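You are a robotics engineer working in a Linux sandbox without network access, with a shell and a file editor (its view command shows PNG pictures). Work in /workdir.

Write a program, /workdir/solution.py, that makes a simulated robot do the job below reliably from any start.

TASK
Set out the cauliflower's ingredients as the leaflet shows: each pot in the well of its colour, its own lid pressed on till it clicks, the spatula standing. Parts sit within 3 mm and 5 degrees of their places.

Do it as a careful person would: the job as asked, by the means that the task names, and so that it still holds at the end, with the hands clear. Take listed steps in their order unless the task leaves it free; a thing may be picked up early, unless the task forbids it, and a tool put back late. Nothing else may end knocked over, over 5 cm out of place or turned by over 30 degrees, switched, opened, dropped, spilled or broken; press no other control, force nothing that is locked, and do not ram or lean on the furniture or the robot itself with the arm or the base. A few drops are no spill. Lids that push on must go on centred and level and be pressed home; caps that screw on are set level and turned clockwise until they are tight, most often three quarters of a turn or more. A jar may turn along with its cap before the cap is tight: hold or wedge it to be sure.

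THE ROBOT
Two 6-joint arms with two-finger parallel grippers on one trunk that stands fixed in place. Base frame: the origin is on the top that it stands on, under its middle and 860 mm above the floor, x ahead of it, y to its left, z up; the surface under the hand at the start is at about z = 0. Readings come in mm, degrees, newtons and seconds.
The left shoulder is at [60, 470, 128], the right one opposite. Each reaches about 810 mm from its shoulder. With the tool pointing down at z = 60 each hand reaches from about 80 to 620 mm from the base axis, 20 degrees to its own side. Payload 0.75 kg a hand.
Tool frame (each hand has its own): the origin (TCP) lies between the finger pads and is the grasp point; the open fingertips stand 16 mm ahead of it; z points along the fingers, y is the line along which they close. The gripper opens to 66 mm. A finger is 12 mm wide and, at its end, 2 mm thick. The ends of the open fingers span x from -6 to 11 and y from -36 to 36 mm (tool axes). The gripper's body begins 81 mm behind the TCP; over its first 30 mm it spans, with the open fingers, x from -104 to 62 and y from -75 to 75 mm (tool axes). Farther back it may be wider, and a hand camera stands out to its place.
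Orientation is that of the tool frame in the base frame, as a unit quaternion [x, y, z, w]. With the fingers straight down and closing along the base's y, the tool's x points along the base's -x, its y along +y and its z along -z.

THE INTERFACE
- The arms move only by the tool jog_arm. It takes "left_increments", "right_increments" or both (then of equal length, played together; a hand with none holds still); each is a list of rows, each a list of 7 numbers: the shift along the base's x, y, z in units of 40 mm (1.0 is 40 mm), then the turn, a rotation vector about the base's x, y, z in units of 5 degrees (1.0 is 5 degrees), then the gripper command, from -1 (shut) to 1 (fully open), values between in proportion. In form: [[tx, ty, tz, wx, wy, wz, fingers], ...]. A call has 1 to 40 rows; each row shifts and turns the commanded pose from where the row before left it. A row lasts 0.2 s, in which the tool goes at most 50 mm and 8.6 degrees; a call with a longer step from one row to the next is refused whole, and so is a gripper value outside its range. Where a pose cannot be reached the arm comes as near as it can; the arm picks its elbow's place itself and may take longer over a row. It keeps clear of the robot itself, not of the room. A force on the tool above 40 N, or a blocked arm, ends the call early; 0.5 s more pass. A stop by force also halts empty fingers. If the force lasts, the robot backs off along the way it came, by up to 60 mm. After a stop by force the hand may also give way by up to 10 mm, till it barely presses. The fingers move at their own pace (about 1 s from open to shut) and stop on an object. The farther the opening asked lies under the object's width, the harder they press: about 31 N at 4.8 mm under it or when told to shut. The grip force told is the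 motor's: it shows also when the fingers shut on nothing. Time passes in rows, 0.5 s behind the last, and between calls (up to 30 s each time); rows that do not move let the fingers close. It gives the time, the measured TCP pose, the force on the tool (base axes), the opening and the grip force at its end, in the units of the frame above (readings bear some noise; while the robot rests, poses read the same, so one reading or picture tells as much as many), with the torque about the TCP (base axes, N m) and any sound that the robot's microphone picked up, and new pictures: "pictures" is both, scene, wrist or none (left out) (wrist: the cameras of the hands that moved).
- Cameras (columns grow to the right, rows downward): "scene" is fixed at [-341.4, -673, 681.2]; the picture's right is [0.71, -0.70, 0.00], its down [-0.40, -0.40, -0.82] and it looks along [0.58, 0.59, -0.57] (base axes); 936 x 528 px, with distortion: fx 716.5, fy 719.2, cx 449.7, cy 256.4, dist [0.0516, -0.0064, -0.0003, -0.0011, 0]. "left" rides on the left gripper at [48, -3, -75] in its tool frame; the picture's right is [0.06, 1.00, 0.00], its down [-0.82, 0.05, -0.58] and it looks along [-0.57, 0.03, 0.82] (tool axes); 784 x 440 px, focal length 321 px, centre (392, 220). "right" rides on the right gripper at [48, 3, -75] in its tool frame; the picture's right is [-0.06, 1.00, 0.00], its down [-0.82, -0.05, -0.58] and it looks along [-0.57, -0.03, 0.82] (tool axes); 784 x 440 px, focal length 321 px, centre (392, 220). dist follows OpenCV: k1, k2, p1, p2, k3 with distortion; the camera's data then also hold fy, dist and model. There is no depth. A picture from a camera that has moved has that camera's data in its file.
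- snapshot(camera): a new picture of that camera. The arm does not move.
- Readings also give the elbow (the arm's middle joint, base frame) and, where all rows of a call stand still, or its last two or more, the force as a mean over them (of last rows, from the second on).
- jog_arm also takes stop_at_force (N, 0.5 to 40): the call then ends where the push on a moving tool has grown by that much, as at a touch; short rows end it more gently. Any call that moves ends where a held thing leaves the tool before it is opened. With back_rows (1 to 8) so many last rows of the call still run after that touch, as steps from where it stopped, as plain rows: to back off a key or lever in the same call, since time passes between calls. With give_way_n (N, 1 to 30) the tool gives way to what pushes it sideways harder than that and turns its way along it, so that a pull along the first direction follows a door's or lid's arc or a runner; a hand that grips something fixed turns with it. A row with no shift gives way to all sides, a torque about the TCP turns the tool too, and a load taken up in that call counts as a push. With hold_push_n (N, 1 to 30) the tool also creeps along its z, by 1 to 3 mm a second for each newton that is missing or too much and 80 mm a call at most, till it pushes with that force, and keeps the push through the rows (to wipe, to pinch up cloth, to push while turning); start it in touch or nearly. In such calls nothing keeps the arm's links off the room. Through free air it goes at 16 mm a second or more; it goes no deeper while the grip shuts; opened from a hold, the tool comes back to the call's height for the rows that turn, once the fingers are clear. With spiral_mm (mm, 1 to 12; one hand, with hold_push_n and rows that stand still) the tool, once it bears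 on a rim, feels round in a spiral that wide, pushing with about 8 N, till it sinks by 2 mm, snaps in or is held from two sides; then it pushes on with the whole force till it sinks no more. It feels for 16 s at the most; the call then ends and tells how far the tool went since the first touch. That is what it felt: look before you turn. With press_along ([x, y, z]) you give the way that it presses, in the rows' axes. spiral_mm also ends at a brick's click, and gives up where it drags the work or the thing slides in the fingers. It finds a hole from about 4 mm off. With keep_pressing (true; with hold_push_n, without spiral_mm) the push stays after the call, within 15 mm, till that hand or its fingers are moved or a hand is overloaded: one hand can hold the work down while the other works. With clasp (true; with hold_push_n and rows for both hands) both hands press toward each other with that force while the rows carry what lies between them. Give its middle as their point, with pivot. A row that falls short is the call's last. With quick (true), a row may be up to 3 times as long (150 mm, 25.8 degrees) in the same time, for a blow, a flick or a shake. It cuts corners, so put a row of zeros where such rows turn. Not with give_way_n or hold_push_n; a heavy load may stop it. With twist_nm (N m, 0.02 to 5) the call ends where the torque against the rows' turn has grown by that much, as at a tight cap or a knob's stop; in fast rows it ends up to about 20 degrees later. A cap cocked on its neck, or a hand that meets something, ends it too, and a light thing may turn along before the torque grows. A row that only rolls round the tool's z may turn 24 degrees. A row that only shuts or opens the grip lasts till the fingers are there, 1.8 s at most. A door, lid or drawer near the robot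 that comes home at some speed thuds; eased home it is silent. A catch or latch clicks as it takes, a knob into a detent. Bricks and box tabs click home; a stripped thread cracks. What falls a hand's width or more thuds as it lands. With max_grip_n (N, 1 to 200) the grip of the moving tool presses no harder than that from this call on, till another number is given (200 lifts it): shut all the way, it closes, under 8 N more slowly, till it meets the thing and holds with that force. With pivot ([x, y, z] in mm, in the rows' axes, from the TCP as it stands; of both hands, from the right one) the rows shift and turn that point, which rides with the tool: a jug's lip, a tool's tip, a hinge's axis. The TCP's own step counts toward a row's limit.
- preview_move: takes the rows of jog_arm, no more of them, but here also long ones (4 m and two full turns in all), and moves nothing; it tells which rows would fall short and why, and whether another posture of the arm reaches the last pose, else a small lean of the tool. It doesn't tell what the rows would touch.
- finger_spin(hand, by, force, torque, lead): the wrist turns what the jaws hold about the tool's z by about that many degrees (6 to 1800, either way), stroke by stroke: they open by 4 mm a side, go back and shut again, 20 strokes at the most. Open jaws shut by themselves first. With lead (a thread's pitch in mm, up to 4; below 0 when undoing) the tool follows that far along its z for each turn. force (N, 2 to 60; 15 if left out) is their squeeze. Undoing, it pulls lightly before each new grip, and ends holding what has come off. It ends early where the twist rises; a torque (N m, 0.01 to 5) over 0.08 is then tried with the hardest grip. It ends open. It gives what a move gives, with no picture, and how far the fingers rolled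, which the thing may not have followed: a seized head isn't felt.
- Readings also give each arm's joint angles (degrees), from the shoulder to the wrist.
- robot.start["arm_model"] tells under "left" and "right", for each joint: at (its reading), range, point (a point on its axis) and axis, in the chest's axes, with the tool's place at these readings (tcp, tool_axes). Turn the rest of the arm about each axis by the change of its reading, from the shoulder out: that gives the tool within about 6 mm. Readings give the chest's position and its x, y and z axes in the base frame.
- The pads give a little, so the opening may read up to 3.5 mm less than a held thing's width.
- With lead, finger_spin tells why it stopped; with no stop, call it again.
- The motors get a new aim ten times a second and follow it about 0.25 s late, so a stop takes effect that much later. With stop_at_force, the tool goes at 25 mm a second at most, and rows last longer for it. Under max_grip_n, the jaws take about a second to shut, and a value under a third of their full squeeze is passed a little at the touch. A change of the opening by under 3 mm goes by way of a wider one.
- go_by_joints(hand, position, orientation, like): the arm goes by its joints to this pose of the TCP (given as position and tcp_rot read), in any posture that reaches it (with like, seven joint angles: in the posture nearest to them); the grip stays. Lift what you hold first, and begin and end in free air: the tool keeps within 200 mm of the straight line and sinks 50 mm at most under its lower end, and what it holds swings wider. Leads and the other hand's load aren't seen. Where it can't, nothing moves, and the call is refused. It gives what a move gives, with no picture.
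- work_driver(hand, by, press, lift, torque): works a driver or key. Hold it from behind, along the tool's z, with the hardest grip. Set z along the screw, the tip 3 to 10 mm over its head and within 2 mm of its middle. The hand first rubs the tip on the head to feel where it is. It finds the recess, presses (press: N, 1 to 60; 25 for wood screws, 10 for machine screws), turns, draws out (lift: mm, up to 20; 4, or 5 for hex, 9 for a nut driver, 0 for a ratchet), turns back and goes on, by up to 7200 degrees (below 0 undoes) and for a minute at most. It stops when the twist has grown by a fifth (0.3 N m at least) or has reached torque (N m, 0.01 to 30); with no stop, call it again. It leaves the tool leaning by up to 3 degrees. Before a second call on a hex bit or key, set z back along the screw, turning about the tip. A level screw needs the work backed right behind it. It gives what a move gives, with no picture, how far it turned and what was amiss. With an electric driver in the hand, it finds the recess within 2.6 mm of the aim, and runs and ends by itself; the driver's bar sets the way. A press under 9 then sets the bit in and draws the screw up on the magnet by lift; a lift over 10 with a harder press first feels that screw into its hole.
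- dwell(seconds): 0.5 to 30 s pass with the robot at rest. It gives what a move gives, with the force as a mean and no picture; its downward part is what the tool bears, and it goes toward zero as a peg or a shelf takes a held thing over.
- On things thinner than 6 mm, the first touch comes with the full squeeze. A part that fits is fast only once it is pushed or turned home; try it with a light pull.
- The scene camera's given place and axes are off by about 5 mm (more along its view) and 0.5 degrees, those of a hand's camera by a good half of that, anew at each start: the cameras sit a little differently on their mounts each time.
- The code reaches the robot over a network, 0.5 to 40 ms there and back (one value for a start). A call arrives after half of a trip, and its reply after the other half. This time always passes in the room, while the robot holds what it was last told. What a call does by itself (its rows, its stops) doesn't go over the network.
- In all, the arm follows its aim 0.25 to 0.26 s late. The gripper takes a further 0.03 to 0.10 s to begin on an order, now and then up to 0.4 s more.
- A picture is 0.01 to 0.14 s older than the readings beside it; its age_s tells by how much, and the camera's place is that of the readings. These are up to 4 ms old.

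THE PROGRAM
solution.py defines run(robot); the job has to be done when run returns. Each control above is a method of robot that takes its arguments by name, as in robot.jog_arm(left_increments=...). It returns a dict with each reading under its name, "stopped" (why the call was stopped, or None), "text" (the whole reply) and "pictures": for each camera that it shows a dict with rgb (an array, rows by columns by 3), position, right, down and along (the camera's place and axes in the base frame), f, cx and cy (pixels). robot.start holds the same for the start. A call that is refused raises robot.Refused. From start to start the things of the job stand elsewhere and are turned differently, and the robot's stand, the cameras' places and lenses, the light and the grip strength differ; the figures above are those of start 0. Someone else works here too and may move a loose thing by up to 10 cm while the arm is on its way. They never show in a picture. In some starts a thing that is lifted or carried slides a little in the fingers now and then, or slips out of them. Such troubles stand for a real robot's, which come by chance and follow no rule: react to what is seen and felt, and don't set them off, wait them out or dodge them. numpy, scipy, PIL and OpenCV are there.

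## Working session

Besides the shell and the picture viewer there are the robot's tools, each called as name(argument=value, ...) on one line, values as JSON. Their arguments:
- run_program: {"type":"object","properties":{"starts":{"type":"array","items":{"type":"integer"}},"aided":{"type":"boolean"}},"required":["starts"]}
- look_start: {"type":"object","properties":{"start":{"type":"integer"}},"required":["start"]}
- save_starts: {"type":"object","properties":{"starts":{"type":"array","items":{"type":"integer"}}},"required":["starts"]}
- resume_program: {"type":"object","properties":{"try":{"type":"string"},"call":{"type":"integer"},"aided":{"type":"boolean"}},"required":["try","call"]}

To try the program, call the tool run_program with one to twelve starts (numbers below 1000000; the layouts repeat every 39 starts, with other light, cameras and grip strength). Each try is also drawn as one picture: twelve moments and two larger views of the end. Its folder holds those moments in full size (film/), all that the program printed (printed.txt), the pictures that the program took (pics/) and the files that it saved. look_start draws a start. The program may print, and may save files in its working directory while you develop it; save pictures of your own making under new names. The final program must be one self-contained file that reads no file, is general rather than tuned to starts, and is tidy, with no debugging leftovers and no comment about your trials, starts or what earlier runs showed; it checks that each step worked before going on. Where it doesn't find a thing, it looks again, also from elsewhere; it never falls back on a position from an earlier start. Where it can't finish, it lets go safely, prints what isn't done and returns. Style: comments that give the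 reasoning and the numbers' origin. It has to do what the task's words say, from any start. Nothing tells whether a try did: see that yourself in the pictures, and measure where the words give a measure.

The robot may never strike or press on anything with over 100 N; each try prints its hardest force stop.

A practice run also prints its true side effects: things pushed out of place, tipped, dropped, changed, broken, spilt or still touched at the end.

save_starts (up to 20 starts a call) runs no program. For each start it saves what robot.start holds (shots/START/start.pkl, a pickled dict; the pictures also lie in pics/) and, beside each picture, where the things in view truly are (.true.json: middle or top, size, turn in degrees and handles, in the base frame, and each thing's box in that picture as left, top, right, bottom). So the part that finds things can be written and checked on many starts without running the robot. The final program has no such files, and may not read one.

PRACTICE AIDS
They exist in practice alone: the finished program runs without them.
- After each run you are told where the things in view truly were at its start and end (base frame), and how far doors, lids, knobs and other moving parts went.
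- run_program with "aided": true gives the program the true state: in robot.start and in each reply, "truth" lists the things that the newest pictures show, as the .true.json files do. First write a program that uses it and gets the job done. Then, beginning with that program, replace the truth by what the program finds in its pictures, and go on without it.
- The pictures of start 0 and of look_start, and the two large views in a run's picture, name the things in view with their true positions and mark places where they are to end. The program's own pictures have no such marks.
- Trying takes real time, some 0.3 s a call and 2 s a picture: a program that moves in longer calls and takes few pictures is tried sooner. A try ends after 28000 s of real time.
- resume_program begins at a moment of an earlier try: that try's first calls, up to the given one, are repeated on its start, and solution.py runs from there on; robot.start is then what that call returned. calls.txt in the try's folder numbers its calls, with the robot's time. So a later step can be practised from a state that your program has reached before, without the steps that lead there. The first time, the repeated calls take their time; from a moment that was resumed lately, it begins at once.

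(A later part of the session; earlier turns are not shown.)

```bash
cd /workdir; wc -l src/*.py
```

```text
   145 src/10_base.py
   267 src/20_vision.py
   355 src/30_arm.py
   412 src/40_parts.py
   252 src/50_plan.py
   585 src/60_job.py
     9 src/90_run.py
  2025 total
```

```bash
cd /workdir; cat src/10_base.py src/30_arm.py
```

```text
"""Sets out the ingredient block: seven pots into their wells, their lids on, the spatula in.

The arms are soft and read their pose some degrees wrong, while a pot has 0.8 mm of room in its
well. So each hand first calibrates itself on the block's coloured rings, and every pick and
placement is then measured with the hand's camera and corrected before anything is touched.

Units are mm and radians. Positions are in the station frame unless noted: its origin lies on the
table under the block's middle, x points to the leaflet and y along the rows, to the orange well.
"""
import re
from itertools import product

import cv2
import numpy as np
from scipy.spatial.transform import Rotation

cv2.setNumThreads(1)

DEG = np.pi / 180
EX, EY, EZ = np.eye(3)

# The kit, measured in calibrated hand-camera pictures.
BOARD = (130.0, 410.0, 12.0)        # half sizes in x and y, height of the top
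BLOCK = (90.0, 155.0, 48.0)
WELLS = {                           # x, y, radius of what goes in
    "purple": (48, -116, 17), "teal": (48, -44, 22), "yellow": (48, 32, 22),
    "orange": (48, 112, 27), "green": (-40, -75, 17), "red": (-40, -4, 17),
    "blue": (-40, 75, 22), "pink": (-45, -132, 6)}
COLOURS = [c for c in WELLS if c != "pink"]     # the leaflet's order: back row, then front row
RING = (1.8, 5.6)                   # a well's painted ring, beyond the radius of what goes in
WELL_FLOOR, WELL_PLAY = 32.0, 0.8
POT_HEIGHT, POT_WALL, POT_CHAMFER = 40.0, 2.4, 2.2
LID_HEIGHT, LID_DISC = 16.0, 10.0   # a disc with a plug beneath it
LID_OVERHANG, LID_LABEL = 0.5, 0.722    # the label's radius is a share of the lid's
SPATULA_LENGTH, HANDLE_RADIUS = 125.0, 6.0
BLADE, BLADE_ROUNDING = np.array([26.0, 8.0, 41.0]), 3.2
HOLDER = (85.0, -370.0, 14.0, 34.0)     # the spatula's stand on the board: x, y, radius, top


class Trouble(Exception):
    """A step did not work; the caller looks again and tries anew."""


def unit(v):
    return v / (np.linalg.norm(v, axis=-1, keepdims=True) + 1e-12)


def length(v):
    return float(np.linalg.norm(v))


def cross(a, b):
    """np.cross without its overhead, which would dominate the many small fits."""
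    return a[..., [1, 2, 0]] * b[..., [2, 0, 1]] - a[..., [2, 0, 1]] * b[..., [1, 2, 0]]


def angle(a, b):
    return float(np.arccos(np.clip(unit(a) @ unit(b), -1, 1)))


def wrap(a):
    return (a + np.pi) % (2 * np.pi) - np.pi


def ramp(x, low, high):
    return np.clip((x - low) / (high - low), 0, 1)


def outside(*gaps):
    """Distance from a body, given the distances beyond each pair of its faces."""
    gaps = np.array(gaps)
    return np.linalg.norm(np.maximum(gaps, 0), axis=0) + np.minimum(gaps.max(0), 0)


def rotation(v):
    return cv2.Rodrigues(np.asarray(v, float))[0]


def rotvec(R):
    return cv2.Rodrigues(np.ascontiguousarray(R))[0].ravel()


def turn_onto(a, b):
    """The least rotation that takes direction a to direction b."""
    return rotation(unit(cross(a, b)) * angle(a, b))


def spokes(axis, count):
    """Evenly spread unit vectors square to the axis."""
    first = unit(cross(axis, EX if abs(axis[0]) < 0.8 else EY))
    a = np.arange(count)[:, None] * 2 * np.pi / count
    return np.cos(a) * first + np.sin(a) * cross(axis, first)


class Pose:
    """A rigid frame; @ chains frames or maps points out of the frame."""

    def __init__(self, p=(0, 0, 0), R=np.eye(3)):
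        self.p, self.R = np.asarray(p, float), R

    def __matmul__(self, other):
        if isinstance(other, Pose):
            return Pose(self.p + self.R @ other.p, self.R @ other.R)
        return np.asarray(other, float) @ self.R.T + self.p

    def __add__(self, shift):
        return Pose(self.p + shift, self.R)

    @property
    def axis(self):
        return self.R[:, 2]

    def inverse(self):
        return Pose(-self.R.T @ self.p, self.R.T)

    def nudged(self, step):
        """Shifted by step[:3] and turned about its own origin by step[3:]."""
        return Pose(self.p + step[:3], rotation(step[3:]) @ self.R)

    def step_to(self, other):
        return np.r_[other.p - self.p, rotvec(other.R @ self.R.T)]


def level(pose):
    """The nearest pose that only shifts along the table and turns about the vertical."""
    return Pose(pose.p * [1, 1, 0], rotation(np.arctan2(pose.R[1, 0], pose.R[0, 0]) * EZ))


class Block:
    """The block with its wells. It lies loose on the board, so its pose is kept up to date."""

    def __init__(self, pose=Pose()):
        self.pose = pose

    def well(self, colour, z=BLOCK[2]):
        return self.pose @ [*WELLS[colour][:2], z]

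    def ring(self, colour, beyond=RING[1], count=48):
        return self.well(colour) + (WELLS[colour][2] + beyond) * spokes(EZ, count)

    def ground(self, points):
        """Heights of the surface under points: block, board or table."""
        on_block = np.all(abs(self.pose.inverse() @ points)[..., :2] < BLOCK[:2], -1)
        on_board = np.all(abs(points[..., :2]) < BOARD[:2], -1)
        return np.maximum(on_block * BLOCK[2], on_board * BOARD[2])
# -------------------------------------------------------------------------------------- arms

DOWN = np.diag([-1.0, 1.0, -1.0])   # fingers down, camera on the robot's side
FULL_OPENING = 66.0
ROW_UNITS = np.repeat([40, 5 * DEG], 3)
JOINTS = [0, 1, 3, 4, 5, 6]         # of the seven that are read, the third is fixed
# From the readings' lag behind the commands: a joint's sag per unit of its weight's lever, and
# half the dead band that friction gives it, without and per unit of that lever.
SAG = np.array([0, 1.04, 0.57, 0, 0, 0]) * DEG
FRICTION = np.array([[0.3, 0.1, 0.15, 0.15, 0.15, 0.33], [0, 0.56, 0.2, 0, 0, 0]]) * DEG
# The joints' stiffness (N mm per radian), from the torques read while pressing on the block.
STIFFNESS = np.array([3300, 3300, 3100, 1800, 1800, 1800]) / DEG
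# Expected size of each calibration figure: six joint zeros, sag of shoulder and elbow, shift of
# the arm's base, shift and turn of the tool. The task's description gives their order.
CALIBRATION_SPREAD = np.r_[np.array([1, 1, 1, 2.5, 2.5, 2.5, 0.4, 0.4]) * DEG,
                           [1.0] * 3, [0.8] * 3, [0.4 * DEG] * 3]
# What that model leaves unexplained in a camera's pose.
MODEL_SCATTER = np.r_[[0.35] * 3, [0.07 * DEG] * 3]


def about_z(a):
    c, s = np.cos(a), np.sin(a)
    return np.array([[c, -s, 0], [s, c, 0], [0, 0, 1]])


def about_y(a):
    c, s = np.cos(a), np.sin(a)
    return np.array([[c, 0, s], [0, 1, 0], [-s, 0, c]])


class Linkage:
    """An arm's nominal kinematics in the base frame: waist, shoulder, elbow and a ball wrist."""

    def __init__(self, start, side):
        model = start["arm_model"][side]
        at, point, axis = (np.array(model[key], float)[JOINTS] for key in ("at", "point", "axis"))
        self.limits = np.array(model["range"])[JOINTS] * DEG
        self.shoulder = point[1] + start["chest position"]
        upper, self.fore = point[2] - point[1], length(point[4] - point[2])
        self.upper, self.hand = length(upper), length(model["tcp"] - point[4])
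        self.crank = np.arctan2(cross(EZ, upper) @ axis[1], upper[2]) - at[1] * DEG
        self.sense = np.sign([axis[0, 2], 1, 1, axis[3] @ (point[4] - point[2]), 1,
                              axis[5] @ (model["tcp"] - point[4])])

    def forward(self, q):
        """The tool's pose, and a point and the direction of each joint's axis."""
        a = q * self.sense
        waist = about_z(a[0])
        elbow = self.shoulder + waist @ about_y(a[1] + self.crank)[:, 2] * self.upper
        fore = waist @ about_y(a[1] + a[2]) @ about_z(a[3])
        wrist = elbow + fore[:, 2] * self.fore
        R = fore @ about_y(a[4]) @ about_z(a[5])
        axes = np.array([EZ, waist[:, 1], waist[:, 1], fore[:, 2], fore[:, 1], R[:, 2]])
        return (Pose(wrist + R[:, 2] * self.hand, R),
                np.array([self.shoulder, self.shoulder, elbow, wrist, wrist, wrist]),
                axes * self.sense[:, None])

    def inverse(self, pose):
        """Joint angles with the elbow up, and by how much the wrist stays within reach."""
        w = pose.p - pose.axis * self.hand - self.shoulder
        spare = self.upper + self.fore - length(w)
        d = np.clip(length(w), 50, self.upper + self.fore - 0.01)
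        waist, lean = np.arctan2(w[1], w[0]), np.arctan2(np.hypot(w[0], w[1]), w[2])
        gap = self.upper ** 2 - self.fore ** 2
        shoulder = lean - np.arccos((d * d + gap) / (2 * d * self.upper)) - self.crank
        fore = lean + np.arccos((d * d - gap) / (2 * d * self.fore))
        M = (about_z(waist) @ about_y(fore)).T @ pose.R
        return self.sense * [waist, shoulder, fore - shoulder, np.arctan2(M[1, 2], M[0, 2]),
                             np.arccos(np.clip(M[2, 2], -1, 1)), np.arctan2(M[2, 1], -M[2, 0])], spare


class Calibration:
    """Where the robot stands in the station, and how each arm differs from its readings."""

    def __init__(self):
        self.base = Pose()
        self.arms, self.sightings = [], []

    def solve(self, rounds=1):
        """Least squares over all camera poses that the rings have given so far."""
        n = len(CALIBRATION_SPREAD)
        for _ in range(rounds):
            H = np.diag(np.r_[1e-6, 1e-6, 1e-2, np.tile(CALIBRATION_SPREAD ** -2, len(self.arms))])
            g = -H @ np.concatenate([np.zeros(3)] + [arm.figures for arm in self.arms])
            for arm, q, mount, seen, weight in self.sightings:
                camera, own = arm.camera_jacobian(q, mount)
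                J, first = np.zeros((6, len(g))), 3 + n * self.arms.index(arm)
                J[0, 0] = J[1, 1] = 1
                J[:, 2] = np.r_[cross(EZ, camera.p - self.base.p), EZ]
                J[:, first:first + n] = own
                miss = camera.step_to(seen)
                if rounds == 1:     # once roughly solved, a sighting far off is an outlier
                    weight = weight / (1 + miss @ weight @ miss / 30)
                H += J.T @ weight @ J
                g += J.T @ weight @ miss
            step = np.linalg.solve(H, g)
            self.base = self.base.nudged(np.r_[step[:2], 0, 0, 0, step[2]])
            for k, arm in enumerate(self.arms):
                arm.figures = arm.figures + step[3 + n * k:3 + n * (k + 1)]

    def add(self, arm, mount, seen, information, rounds=1):
        # Edge points are not independent of each other, hence the factor on their scatter.
        scatter = 4 * np.linalg.inv(information + 1e-6 * np.eye(6)) + np.diag(MODEL_SCATTER ** 2)
        self.sightings.append((arm, arm.q, mount, seen, np.linalg.inv(scatter)))
        self.solve(rounds)


class Arm:
    """One arm with its camera. It takes and gives true tool poses in the station frame."""

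    def __init__(self, robot, side, calibration, sounds):
        self.robot, self.side, self.calibration, self.sounds = robot, side, calibration, sounds
        calibration.arms.append(self)
        self.linkage = Linkage(robot.start, side)
        self.figures = np.zeros(len(CALIBRATION_SPREAD))
        self.camera_shift, self.balance = np.zeros(3), np.ones(3)
        self.mounts = []
        self.trim = np.zeros((2, 6))        # learnt lag of each joint, going backward and forward
        self.local = np.zeros(6)            # what the last picture added to the calibrated pose
        self.opening = FULL_OPENING         # as commanded
        self.read(robot.start)
        self.reset_aim()

    def call(self, control, **arguments):
        """Uses one of the robot's controls, and notes the sounds that lids make meanwhile."""
        try:
            reply = getattr(self.robot, control)(**arguments)
        except self.robot.Refused as refusal:
            raise Trouble(f"{control} was refused: {refusal}") from refusal
        for line in re.findall(r"^heard.*", reply["text"], re.MULTILINE):
            self.sounds += re.findall("snap|click|pop", line)
        return reply

    def read(self, reply):
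        self.reply, self.picture = reply, reply["pictures"].get(self.side)
        # The joints are read to a tenth of a degree and the position to 0.2 mm; together they
        # give the joints best. The orientation's reading sticks in small moves and is left out.
        q = np.array(reply[self.side + "_joint angles"])[JOINTS] * DEG
        tool, points, axes = self.linkage.forward(q)
        J = cross(axes, tool.p - points)
        self.q = q + J @ np.linalg.solve(J.T @ J + (0.2 / (0.04 * DEG)) ** 2 * np.eye(3),
                                         reply[self.side + "_position"] - tool.p)
        self.reading = self.linkage.forward(self.q)[0]
        self.width = reply[self.side + "_width"]

    def reset_aim(self):
        """Takes the command to lie on the reading, as it roughly does at first and after a stop."""
        self.aim, self.driven, self.drag = self.reading, self.q, np.zeros(6)

    def anchor(self):
        """Makes the command exactly known by giving it outright; for free air only."""
        self.reset_aim()
        aim = self.aim_for(self.q)
        self.read(self.call("go_by_joints", hand=self.side, position=aim.p.tolist(),
                            orientation=Rotation.from_matrix(aim.R).as_quat().tolist(),
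                            like=list(self.reply[self.side + "_joint angles"])))
        self.aim = aim

    # ---- kinematics

    def levers(self, q):
        """The weight's levers on shoulder and elbow, each as a share of the link's length."""
        fore = np.sin(q[1] + q[2])
        return np.array([0, np.sin(q[1] + self.linkage.crank) + 0.6 * fore, fore, 0, 0, 0])

    def joint_errors(self, q):
        return self.figures[:6] + self.levers(q) * np.r_[0, self.figures[6:8], 0, 0, 0]

    def ends(self):
        """The calibrated frames before the first joint and behind the last."""
        return (self.calibration.base @ Pose(self.figures[8:11]),
                Pose(self.figures[11:14], rotation(self.figures[14:17])))

    def pose_at(self, q):
        root, tool = self.ends()
        return root @ self.linkage.forward(q + self.joint_errors(q))[0] @ tool

    def joints_for(self, pose):
        root, tool = self.ends()
        q, spare = self.linkage.inverse(root.inverse() @ pose @ tool.inverse())
        return q - self.joint_errors(q), spare

    def camera_jacobian(self, q, mount):
        """The camera's pose, and its derivative by the calibration figures."""
        root, tool = self.ends()
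        flange, points, axes = self.linkage.forward(q + self.joint_errors(q))
        flange, points, axes = root @ flange, root @ points, axes @ root.R.T
        camera = flange @ tool @ mount
        joints = np.hstack([cross(axes, camera.p - points), axes])
        zero = np.zeros((3, 3))
        return camera, np.vstack([
            joints, (joints * self.levers(q)[:, None])[1:3], np.hstack([root.R.T, zero]),
            np.hstack([flange.R.T, zero]),
            np.hstack([cross(flange.R.T, camera.p - flange.p), flange.R.T])]).T

    @property
    def pose(self):
        return self.pose_at(self.q).nudged(self.local)

    @property
    def shoulder(self):
        return self.calibration.base @ self.linkage.shoulder

    def bearing(self, point):
        """Direction in which the arm stretches towards a point."""
        return np.arctan2(*(point - self.shoulder)[1::-1])

    def forearm(self, pose):
        """Points along the forearm when the tool is at a pose."""
        _, points, _ = self.linkage.forward(self.joints_for(pose)[0])
        return self.calibration.base @ np.linspace(points[2], points[3], 7)

    def ease(self, pose):
        """How far (radians) the pose stays from joint limits and singularities; below 0: out."""
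        q, spare = self.joints_for(pose)
        limits = self.linkage.limits
        return min(np.min(q - limits[:, 0]) - 4 * DEG, np.min(limits[:, 1] - q) - 4 * DEG,
                   q[4] - 18 * DEG, 125 * DEG - abs(q[3]), 110 * DEG - abs(q[0]),
                   (spare - 8) * DEG)

    def allows(self, pose):
        """Whether the robot lets the tool go to a pose and a little beyond, towards the arm's foot."""
        inward = (self.shoulder - pose.p) * [1, 1, 0]
        if length(inward) > 230:    # farther out, no part of the hand comes near the foot
            return True
        before, at = (self.aim_for(self.joints_for(pose + shift * unit(inward))[0]) for shift in (-90, 4))
        rows = [(step / ROW_UNITS).tolist() + [1] for step in (self.aim.step_to(before), before.step_to(at))]
        return "every row is in reach" in self.call("preview_move", **{self.side + "_increments": rows})["text"]

    # ---- moving

    def send(self, aims, picture=False):
        """Plays commanded base-frame poses, one a row. A stop on the way is a Trouble."""
        rows, last = [], self.aim
        fingers = 2 * min(self.opening, FULL_OPENING) / FULL_OPENING - 1
        for aim in aims:
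            step = last.step_to(aim)
            # A row takes 50 mm and 8.6 degrees at most.
            count = int(max(length(step[:3]) / 48, length(step[3:]) / (8.3 * DEG))) + 1
            rows += [(step / ROW_UNITS / count).tolist() + [fingers]] * count
            last = aim
        for first in range(0, len(rows), 40):
            options = {"pictures": "wrist"} if picture and first + 40 >= len(rows) else {}
            options[self.side + "_increments"] = rows[first:first + 40]
            self.read(self.call("jog_arm", **options))
            if self.reply["stopped"] or "out of reach" in self.reply["text"]:
                self.reset_aim()
                raise Trouble(f"the {self.side} arm fell short: {self.reply['stopped'] or 'out of reach'}")
        self.aim = last

    def aim_for(self, q):
        """The command that holds the joints at q, each leading by its friction where it drags."""
        levers = self.levers(q)
        lead = self.drag * (FRICTION[0] + FRICTION[1] * abs(levers)) - SAG * levers
        trim = (self.trim[0] * (1 - self.drag) + self.trim[1] * (1 + self.drag)) / 2
        return self.linkage.forward(q + lead + trim)[0]

    def follow(self, path, rest=1, free=True, picture=False, push=0.0):
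        """Takes the tool through true poses, one a row, and lets it rest for some rows.

        After a move through free air, a share of what still misses is learnt for the next one;
        not all of it, since each joint comes to rest at random by some 0.12 degrees. A downward
        push (N, one for all rows or one each) is the joints' give under that force, commanded
        ahead: just aiming deeper would also shove sideways and tilt the hand.
        """
        aims, run = [], np.zeros(6)     # how far each joint has gone since it last turned back
        before = self.q  #dbg
        for pose, force in zip(path, push + np.zeros(len(path))):
            q = self.joints_for(pose.nudged(-self.local))[0]
            tool, points, axes = self.linkage.forward(q)
            q = q - force * cross(axes, tool.p - points)[:, 2] / STIFFNESS
            step = q - self.driven
            onward = step * self.drag > 0
            moves = onward | (abs(step) > 0.12 * DEG)
            run = np.where(moves, run * onward + abs(step), run)
            self.drag = np.where(moves, np.sign(step), self.drag)
            self.driven = np.where(moves, q, self.driven)
            aims.append(self.aim_for(q))
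        self.send(aims + aims[-1:] * rest, picture)
        keep_move(self, q, before, free, rest, len(path), run)  #dbg
        if free and rest:
            learnt = np.clip(q - self.q, -DEG, DEG) * [0.5, 0.5, 0.5, 0.2, 0.2, 0.2] * (run > 0.3 * DEG)
            self.trim += learnt * (0.7 + 0.3 * np.outer([-1, 1], self.drag))
            self.driven = self.q

    def slant(self, pose, way):
        """An offset, roughly along a way, from which to come in to a pose.

        Friction makes a joint stick where it hardly moves or turns back. From this offset waist,
        shoulder and elbow all arrive sliding, in the sense in which they will go on.
        """
        q = self.joints_for(pose)[0]
        turns = (self.joints_for(pose + 8 * way)[0] - q)[:3]
        turns = np.where(turns < -0.05 * DEG, -1, 1) * np.maximum(abs(turns), 0.45 * DEG)
        _, points, axes = self.linkage.forward(q)
        return self.calibration.base.R @ (turns @ cross(axes, points[3] - points)[:3])

    def relax(self):
        """Takes the command back to where the tool is, so that it pushes on nothing."""
        self.drag, self.driven = np.zeros(6), self.q
        self.send([self.aim_for(self.q)] * 2)

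    def set_fingers(self, opening):
        self.opening = opening
        self.send([self.aim] * 3)

    def line(self, start, end, stride):
        step = start.step_to(end)
        count = int(max(length(step[:3]) / stride, length(step[3:]) / (stride * 0.25 * DEG))) + 1
        return [start.nudged(step * k / count) for k in range(1, count + 1)]

    def arc(self, start, end, stride):
        """A path that swings about the shoulder and turns the hand the way its wrist allows."""
        def polar(pose):
            bearing = self.bearing(pose.p - pose.axis * self.linkage.hand)
            heading = np.arctan2(-pose.R[0, 1], pose.R[1, 1])
            heading = bearing + wrap(heading - bearing)
            return (np.array([self.bearing(pose.p), length((pose.p - self.shoulder)[:2]),
                              pose.p[2], heading]), about_z(-heading) @ pose.R)

        (a, lean), (b, last_lean) = polar(start), polar(end)
        turn = rotvec(last_lean @ lean.T)
        span = max(length([(b[0] - a[0]) * max(a[1], b[1]), b[1] - a[1], b[2] - a[2]]),
                   np.hypot(b[3] - a[3], length(turn)) / (0.17 * DEG))
        count = int(span / stride) + 1
        path = []
        for share in np.arange(1, count + 1) / count:
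            bearing, radius, z, heading = a + share * (b - a)
            p = self.shoulder + radius * np.array([np.cos(bearing), np.sin(bearing), 0])
            path.append(Pose([p[0], p[1], z], about_z(heading) @ rotation(share * turn) @ lean))
        return path

    # ---- looking

    def mount(self, picture):
        """The camera's pose in the tool frame, as the mean over all pictures so far."""
        axes = np.column_stack([picture[key] for key in ("right", "down", "along")])
        self.mounts.append(self.reading.inverse() @ Pose(picture["position"], axes))
        u, _, v = np.linalg.svd(np.mean([m.R for m in self.mounts], 0))
        return Pose(np.mean([m.p for m in self.mounts], 0) + self.camera_shift, u @ v)

    def view(self):
        """The picture of the last call, or a new one, placed by the calibration alone."""
        if self.picture is None:
            self.picture = self.call("snapshot", camera=self.side)["pictures"][self.side]
        picture = self.picture
        mount, hand = self.mount(picture), self.pose_at(self.q)
        view = View(picture, hand @ mount, self.balance)
        view.mount = mount
        for side in (-1, 1):
            for hull in FINGER_HULLS:
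                view.cover(view.clear, hand @ ((hull + [0, self.width / 2, 0]) * [1, side, 1]), 4)
        return view
```

```bash
cd /workdir; cat src/50_plan.py
```

```text
# ---------------------------------------------------------------------------------- planning

# What stands about the board, measured in the station frame and kept out of with a margin.
# Boxes: middle, half sizes. Upright cylinders: x, y, radius, top.
FIXED_BOXES = np.array([[0, 0, 0, *BOARD],
                        [115, 635, 0, 150, 140, 76],        # hob
                        [115, 490, 184, 55, 40, 20],        # the pan's handle
                        [-45, -530, 0, 75, 22, 16]], float)     # teaspoon
FIXED_POSTS = np.array([[115, 635, 130, 208], [105, -535, 86, 82], HOLDER])     # pan, bowl, holder
LEAFLET = (192.0, 220.0, 270.0, 27 * DEG)   # foot, half width, top, lean
FOREARM_RADIUS = 42.0


def box_points(x, y, z, step):
    """Points on the edges and faces of a box given by its three ranges."""
    axes = [np.linspace(low, high, int(np.ceil((high - low) / step)) + 1) for low, high in (x, y, z)]
    grid = np.stack(np.meshgrid(*axes), -1).reshape(-1, 3)
    return grid[np.any((grid == grid.min(0)) | (grid == grid.max(0)), 1)]


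def with_margin(points, margin):
    return np.c_[points, np.zeros(len(points)) + margin]


# The hand in the tool frame as points with the room each wants: rail, camera, bracket, wrist.
HAND_BODY = with_margin(np.vstack([
    box_points((-32, 32), (-75, 75), (-111, -75), 22), box_points((38, 56), (-16, 16), (-90, -68), 18),
    box_points((40, 63), (-16, 16), (-111, -82), 30), box_points((-104, -40), (-24, 24), (-160, -104), 30),
    box_points((-34, 34), (-34, 34), (-230, -135), 48)]), 5)
FINGER_POINTS = np.vstack([
    with_margin((1 - s) * FINGER_HULLS[0][:4] + s * FINGER_HULLS[0][[4, 5, 6, 7]], 1.5 + 3 * s)
    for s in np.linspace(0, 1, 8)] + [with_margin(FINGER_HULLS[1], 4)])


def hand_points(opening):
    finger = FINGER_POINTS + [0, opening / 2, 0, 0]
    return np.vstack([finger, finger * [1, -1, 1, 1], HAND_BODY])


class Room:
    """Everything that an arm has to keep clear of, as things stand now."""

    def __init__(self, calibration, block, parts):
        self.block = block
        pole = [[*calibration.base.p[:2], 52, 90], [*calibration.base.p[:2], 34, 1000]]     # of a camera
        # Each arm's foot and waist, as wide as preview_move has them at the most.
        feet = [[*arm.shoulder[:2], *size] for arm in calibration.arms for size in ((116, 89), (65, 178))]
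        self.posts = np.vstack([feet, pole, FIXED_POSTS])
        known = [(p, p.pose or p.last_seen) for p in parts if p.pose or p.last_seen]
        self.middles = np.array([p.middle(pose) for p, pose in known]).reshape(-1, 3)
        self.axes = np.array([pose.axis for _, pose in known]).reshape(-1, 3)
        self.sizes = np.array([(p.radius + 1, p.height / 2) for p, _ in known]).reshape(-1, 2)

    def distance(self, points, slack=0):
        """How far each point is from the nearest thing; the arms' feet count as slimmer by the slack."""
        x, y, z = points.T[:, :, None]
        b, c = FIXED_BOXES.T, self.posts.T
        foot, half, top, lean = LEAFLET
        offset = points[:, None] - self.middles
        along = np.sum(offset * self.axes, 2)
        across = np.sqrt(np.maximum(np.sum(offset ** 2, 2) - along ** 2, 0))
        return np.hstack([
            z, outside(abs(x - b[0]) - b[3], abs(y - b[1]) - b[4], abs(z - b[2]) - b[5]),
            outside(*(abs(self.block.pose.inverse() @ points) - BLOCK).T)[:, None],
            outside(np.hypot(x - c[0], y - c[1]) - c[2], z - c[3]) + slack * (np.arange(len(c[0])) < 4),
            outside((foot - x) * np.cos(lean) + z * np.sin(lean), abs(y) - half, z - top),
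            outside(across - self.sizes[:, 0], abs(along) - self.sizes[:, 1])]).min(1)

    def clearance(self, arm, pose, points, slack=0):
        """The least spare room of the forearm and of tool-frame points with their margins."""
        body = np.vstack([pose @ points[:, :3], arm.forearm(pose)])
        margins = np.r_[points[:, 3], [FOREARM_RADIUS] * (len(body) - len(points))]
        return float(np.min(self.distance(body, slack) - margins))

    def route(self, arm, end, points, stride):
        """A path from the arm's pose to the end: up, round the shoulder and down."""
        start = arm.pose
        lows = [(pose @ points[:, :3])[:, 2].min() for pose in (start, end)]
        need = min(6, *(self.clearance(arm, pose, points) - 1 for pose in (start, end)))
        ease = min(0, arm.ease(start), arm.ease(end)) - 2 * DEG
        best = (-np.inf, None)
        # The first height passes over any pot or lid, even one that has been moved or dropped;
        # the last is for places at the end of the arm's reach.
        for height in (100, 125, 155, 200, 250, 64):
            for pull in (0, 40, 90):
                a, b = (pose + EZ * max(0, height - low)
                        + pull * unit((arm.shoulder - pose.p) * [1, 1, 0])
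                        for pose, low in zip((start, end), lows))
                over = arm.arc(a, b, stride)
                path = arm.line(start, a, stride * 0.7) + over + arm.line(b, end, stride * 0.7)
                if min(arm.ease(pose) for pose in path) < ease:
                    continue
                # The tool trails its command and so cuts corners, hence more room on the way over.
                spare = min(self.clearance(arm, pose, points) - (14 if pose in over else need)
                            for pose in path)
                if spare >= 0:
                    return path
                best = max(best, (spare, path), key=lambda t: t[0])
        if best[0] < -10:
            raise Trouble("no clear way for the arm")
        return best[1]


class Grip:
    """A way to hold a part: the fingers close across it, the tool pitched against its axis.

    A positive pitch leans the tool to its camera's side, as an arm that reaches out does.
    """

    def __init__(self, arm, part, pitch):
        self.arm, self.part, self.pitch = arm, part, pitch
        steep, R = abs(pitch) < 30 * DEG, about_y(np.pi + pitch)
        self.width = 2 * part.radius
        # The pads' middle in the tool frame, and how far below the part's top it meets the axis.
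        if part.kind == "pot":          # the fingertips stay above the block at the end
            pad, depth = ((3, 0, 8), 10) if steep else ((3, 0, 9), 14)
        elif part.kind == "lid":        # they stay short of the disc's lower face
            pad, depth = ((3.5, 0, 11), 4.5) if abs(pitch) < 100 * DEG else ((3.5, 0, 12.5), 7.5)
        elif steep:                     # the spatula, by the faces of its blade
            pad, depth, self.width = (3, 0, 6), 12, BLADE[1]
        else:                           # or, when it lies flat, by the handle
            pad, depth, self.width, R = (3.5, 0, 13.5), 70, 2 * HANDLE_RADIUS, R @ about_z(np.pi / 2)
        self.held = Pose(pad + depth * R[:, 2], R)      # the part in the tool frame
        self.opening = min(FULL_OPENING, self.width + (22 if part.kind == "spatula" else 16))

    def hand(self, pose):
        """The tool's pose that has the part at a pose."""
        return pose @ self.held.inverse()

    def strain(self, hand):
        """How awkward a tool pose is for the arm; inf if it or the lift from it is out of reach."""
        ease = min(self.arm.ease(hand), self.arm.ease(hand + 25 * EZ))
        if ease < 0 or hand.axis[2] > -0.45:
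            return np.inf
        heading = np.arctan2(-hand.R[0, 1], hand.R[1, 1])
        failed = sum(ramp(length(hand.step_to(other)[3:]), 25 * DEG, 5 * DEG)
                     for other in self.part.tried if length(other.p - hand.p) < 25)
        return (0.25 * wrap(heading - self.arm.bearing(hand.p)) ** 2 + 8 * hand.R[2, 1] ** 2
                + 1.5 * (1 + hand.axis[2]) + 0.8 * ramp(ease, 14 * DEG, 0) ** 2 + 0.5 * failed)

    def best_turn(self, room, pose, count=16):
        """Of the poses that are as good as this one, the handiest with room to spare: cost, pose."""
        points, best = hand_points(self.opening), (np.inf, None)
        poses = [Pose(pose.p, R) for R in self.part.turns(pose, count)]
        for strain, pose in sorted(((self.strain(self.hand(p)), p) for p in poses), key=lambda t: t[0]):
            if strain >= best[0]:
                break
            hand = self.hand(pose)
            spare = room.clearance(self.arm, hand, points, 22)
            away = room.clearance(self.arm, hand + 20 * retreat(hand), points, 22) if spare >= 0 else -1
            cost = strain + 0.6 * ramp(spare, 3, 0) + 0.5 * ramp(away, 14, 0)
            if away >= 0 and cost < best[0] and self.arm.allows(hand):
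                best = (cost, pose)
        return best


class Touch(Grip):
    """The shut fingertips on the middle of a part's top."""

    def __init__(self, arm, part, pitch):
        super().__init__(arm, part, pitch)
        self.held, self.opening = Pose(FINGER_HULLS[0][:4].mean(0) * [1, 0, 1], self.held.R), 0.0


def retreat(hand):
    """The direction in which open fingers leave a part: backward and up."""
    return unit(0.5 * EZ - hand.axis)


class Planner:
    """Chooses the next carry of a part: to its place, or to a spot from which it can get there."""

    # Pitches at which a part is fitted into its place, stood on a spot, and laid on its side.
    FITTING = np.array([0, 8, 16, 24, -8]) * DEG
    STANDING = np.array([0, 8, 16, 24, -8, -16, -24, 34, -34, 44, -44, 52, -52]) * DEG
    TURNING = np.array([90, -90, 75, -75, 105, -105, 120, -120, 135, -135, 62, -62]) * DEG

    def __init__(self, arms, room, part):
        self.arms, self.room, self.part = arms, room, part
        self.fits = {}

    def picks(self, pose, pitches, manner=Grip):
        """All grips that can take the part from this pose, best first: cost, grip, turned pose."""
        grips = [manner(arm, self.part, pitch) for arm in self.arms for pitch in pitches
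                 if length(pose.p - arm.shoulder) < 760]
        found = [(*grip.best_turn(self.room, pose, 36), grip) for grip in grips]
        return sorted(((cost, grip, start) for cost, start, grip in found if start), key=lambda t: t[0])

    def direct(self, pose):
        """The best single carry from this pose to the part's place, or None."""
        plans = []
        for cost, grip, start in self.picks(pose, self.FITTING):
            key = (grip.arm, grip.pitch)
            if key not in self.fits:
                self.fits[key] = grip.best_turn(self.room, self.part.home, 24)
            more, end = self.fits[key]
            if end:
                plans.append((cost + more + 1.5 * abs(grip.pitch), (grip, start, end, True)))
        return min(plans, key=lambda t: t[0])[1] if plans else None

    def spots(self, radius, towards):
        """Free flat spots, roomy ones near a point first."""
        block = self.room.block
        grid = np.array([(x, y, 0) for x in range(-220, 111, 15) for y in range(-330, 331, 15)], float)
        grid[:, 2] = block.ground(grid)
        free = np.min([np.linalg.norm((grid - block.well(c))[:, :2], axis=1) - r - 2
                       for c, (_, _, r) in WELLS.items()], 0)
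        for points, half in ((grid, BOARD), (block.pose.inverse() @ grid, BLOCK)):
            free = np.minimum(free, abs(outside(*(abs(points) - half).T[:2])))
        around = np.min([self.room.distance(grid + (radius + reach) * way + 15 * EZ) - 15
                         for way in spokes(EZ, 8) for reach in (0, 16)], 0)
        cost = np.linalg.norm(grid - towards, axis=1) / 200 + ramp(free - radius, 14, 3) - around / 8
        good = np.flatnonzero((free > radius + 3) & (around > -9))
        chosen = []
        for spot in grid[good[np.argsort(cost[good])]]:
            if all(length(spot - other) > 25 for other in chosen):
                chosen.append(spot)
        return chosen

    def standing(self, towards):
        """Poses in which the part can be left upright for a while."""
        part = self.part
        if part.kind == "spatula":      # it stands only in a hole, but there turned any way
            return [Pose(part.home.p, about_z(k * np.pi / 8)) for k in (4, 3, 5, 2, 6, 1, 7, 0)]
        return [part.resting(s, EZ) for s in self.spots(part.radius - 3 * (part.kind == "lid"), towards)]

    def relay(self, picks, poses, leads_on):
        """The first of the poses at which a pick can put the part down to good purpose."""
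        for pose in poses if picks else ():
            plans = [(cost + more, (grip, start, end, self.part.kind == "spatula"))
                     for cost, grip, start in picks[:8]
                     for more, end in [grip.best_turn(self.room, pose)] if end]
            if plans and leads_on(pose):
                return min(plans, key=lambda t: t[0])[1]
        return None

    def plan(self):
        """Gives the grip, the part's poses at both ends, and whether it ends in its well."""
        part = self.part
        plan = self.direct(part.pose) or self.relay(
            self.picks(part.pose, self.STANDING), self.standing((part.pose.p + part.home.p) / 2), self.direct)
        if not plan and part.kind != "spatula":
            # Too far from upright for one swing of the hand: lay it where the hand has room.
            plan = self.relay(
                self.picks(part.pose, self.TURNING),
                (part.resting(s, way) for s in self.spots(28, part.pose.p)[:30] for way in spokes(EZ, 8)),
                lambda pose: any(cost < 1.6 for cost, _, _ in self.picks(pose, self.STANDING[-4:])))
        if not plan:
            raise Trouble(f"no way to take the {part.name} from where it is")
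        return plan
```

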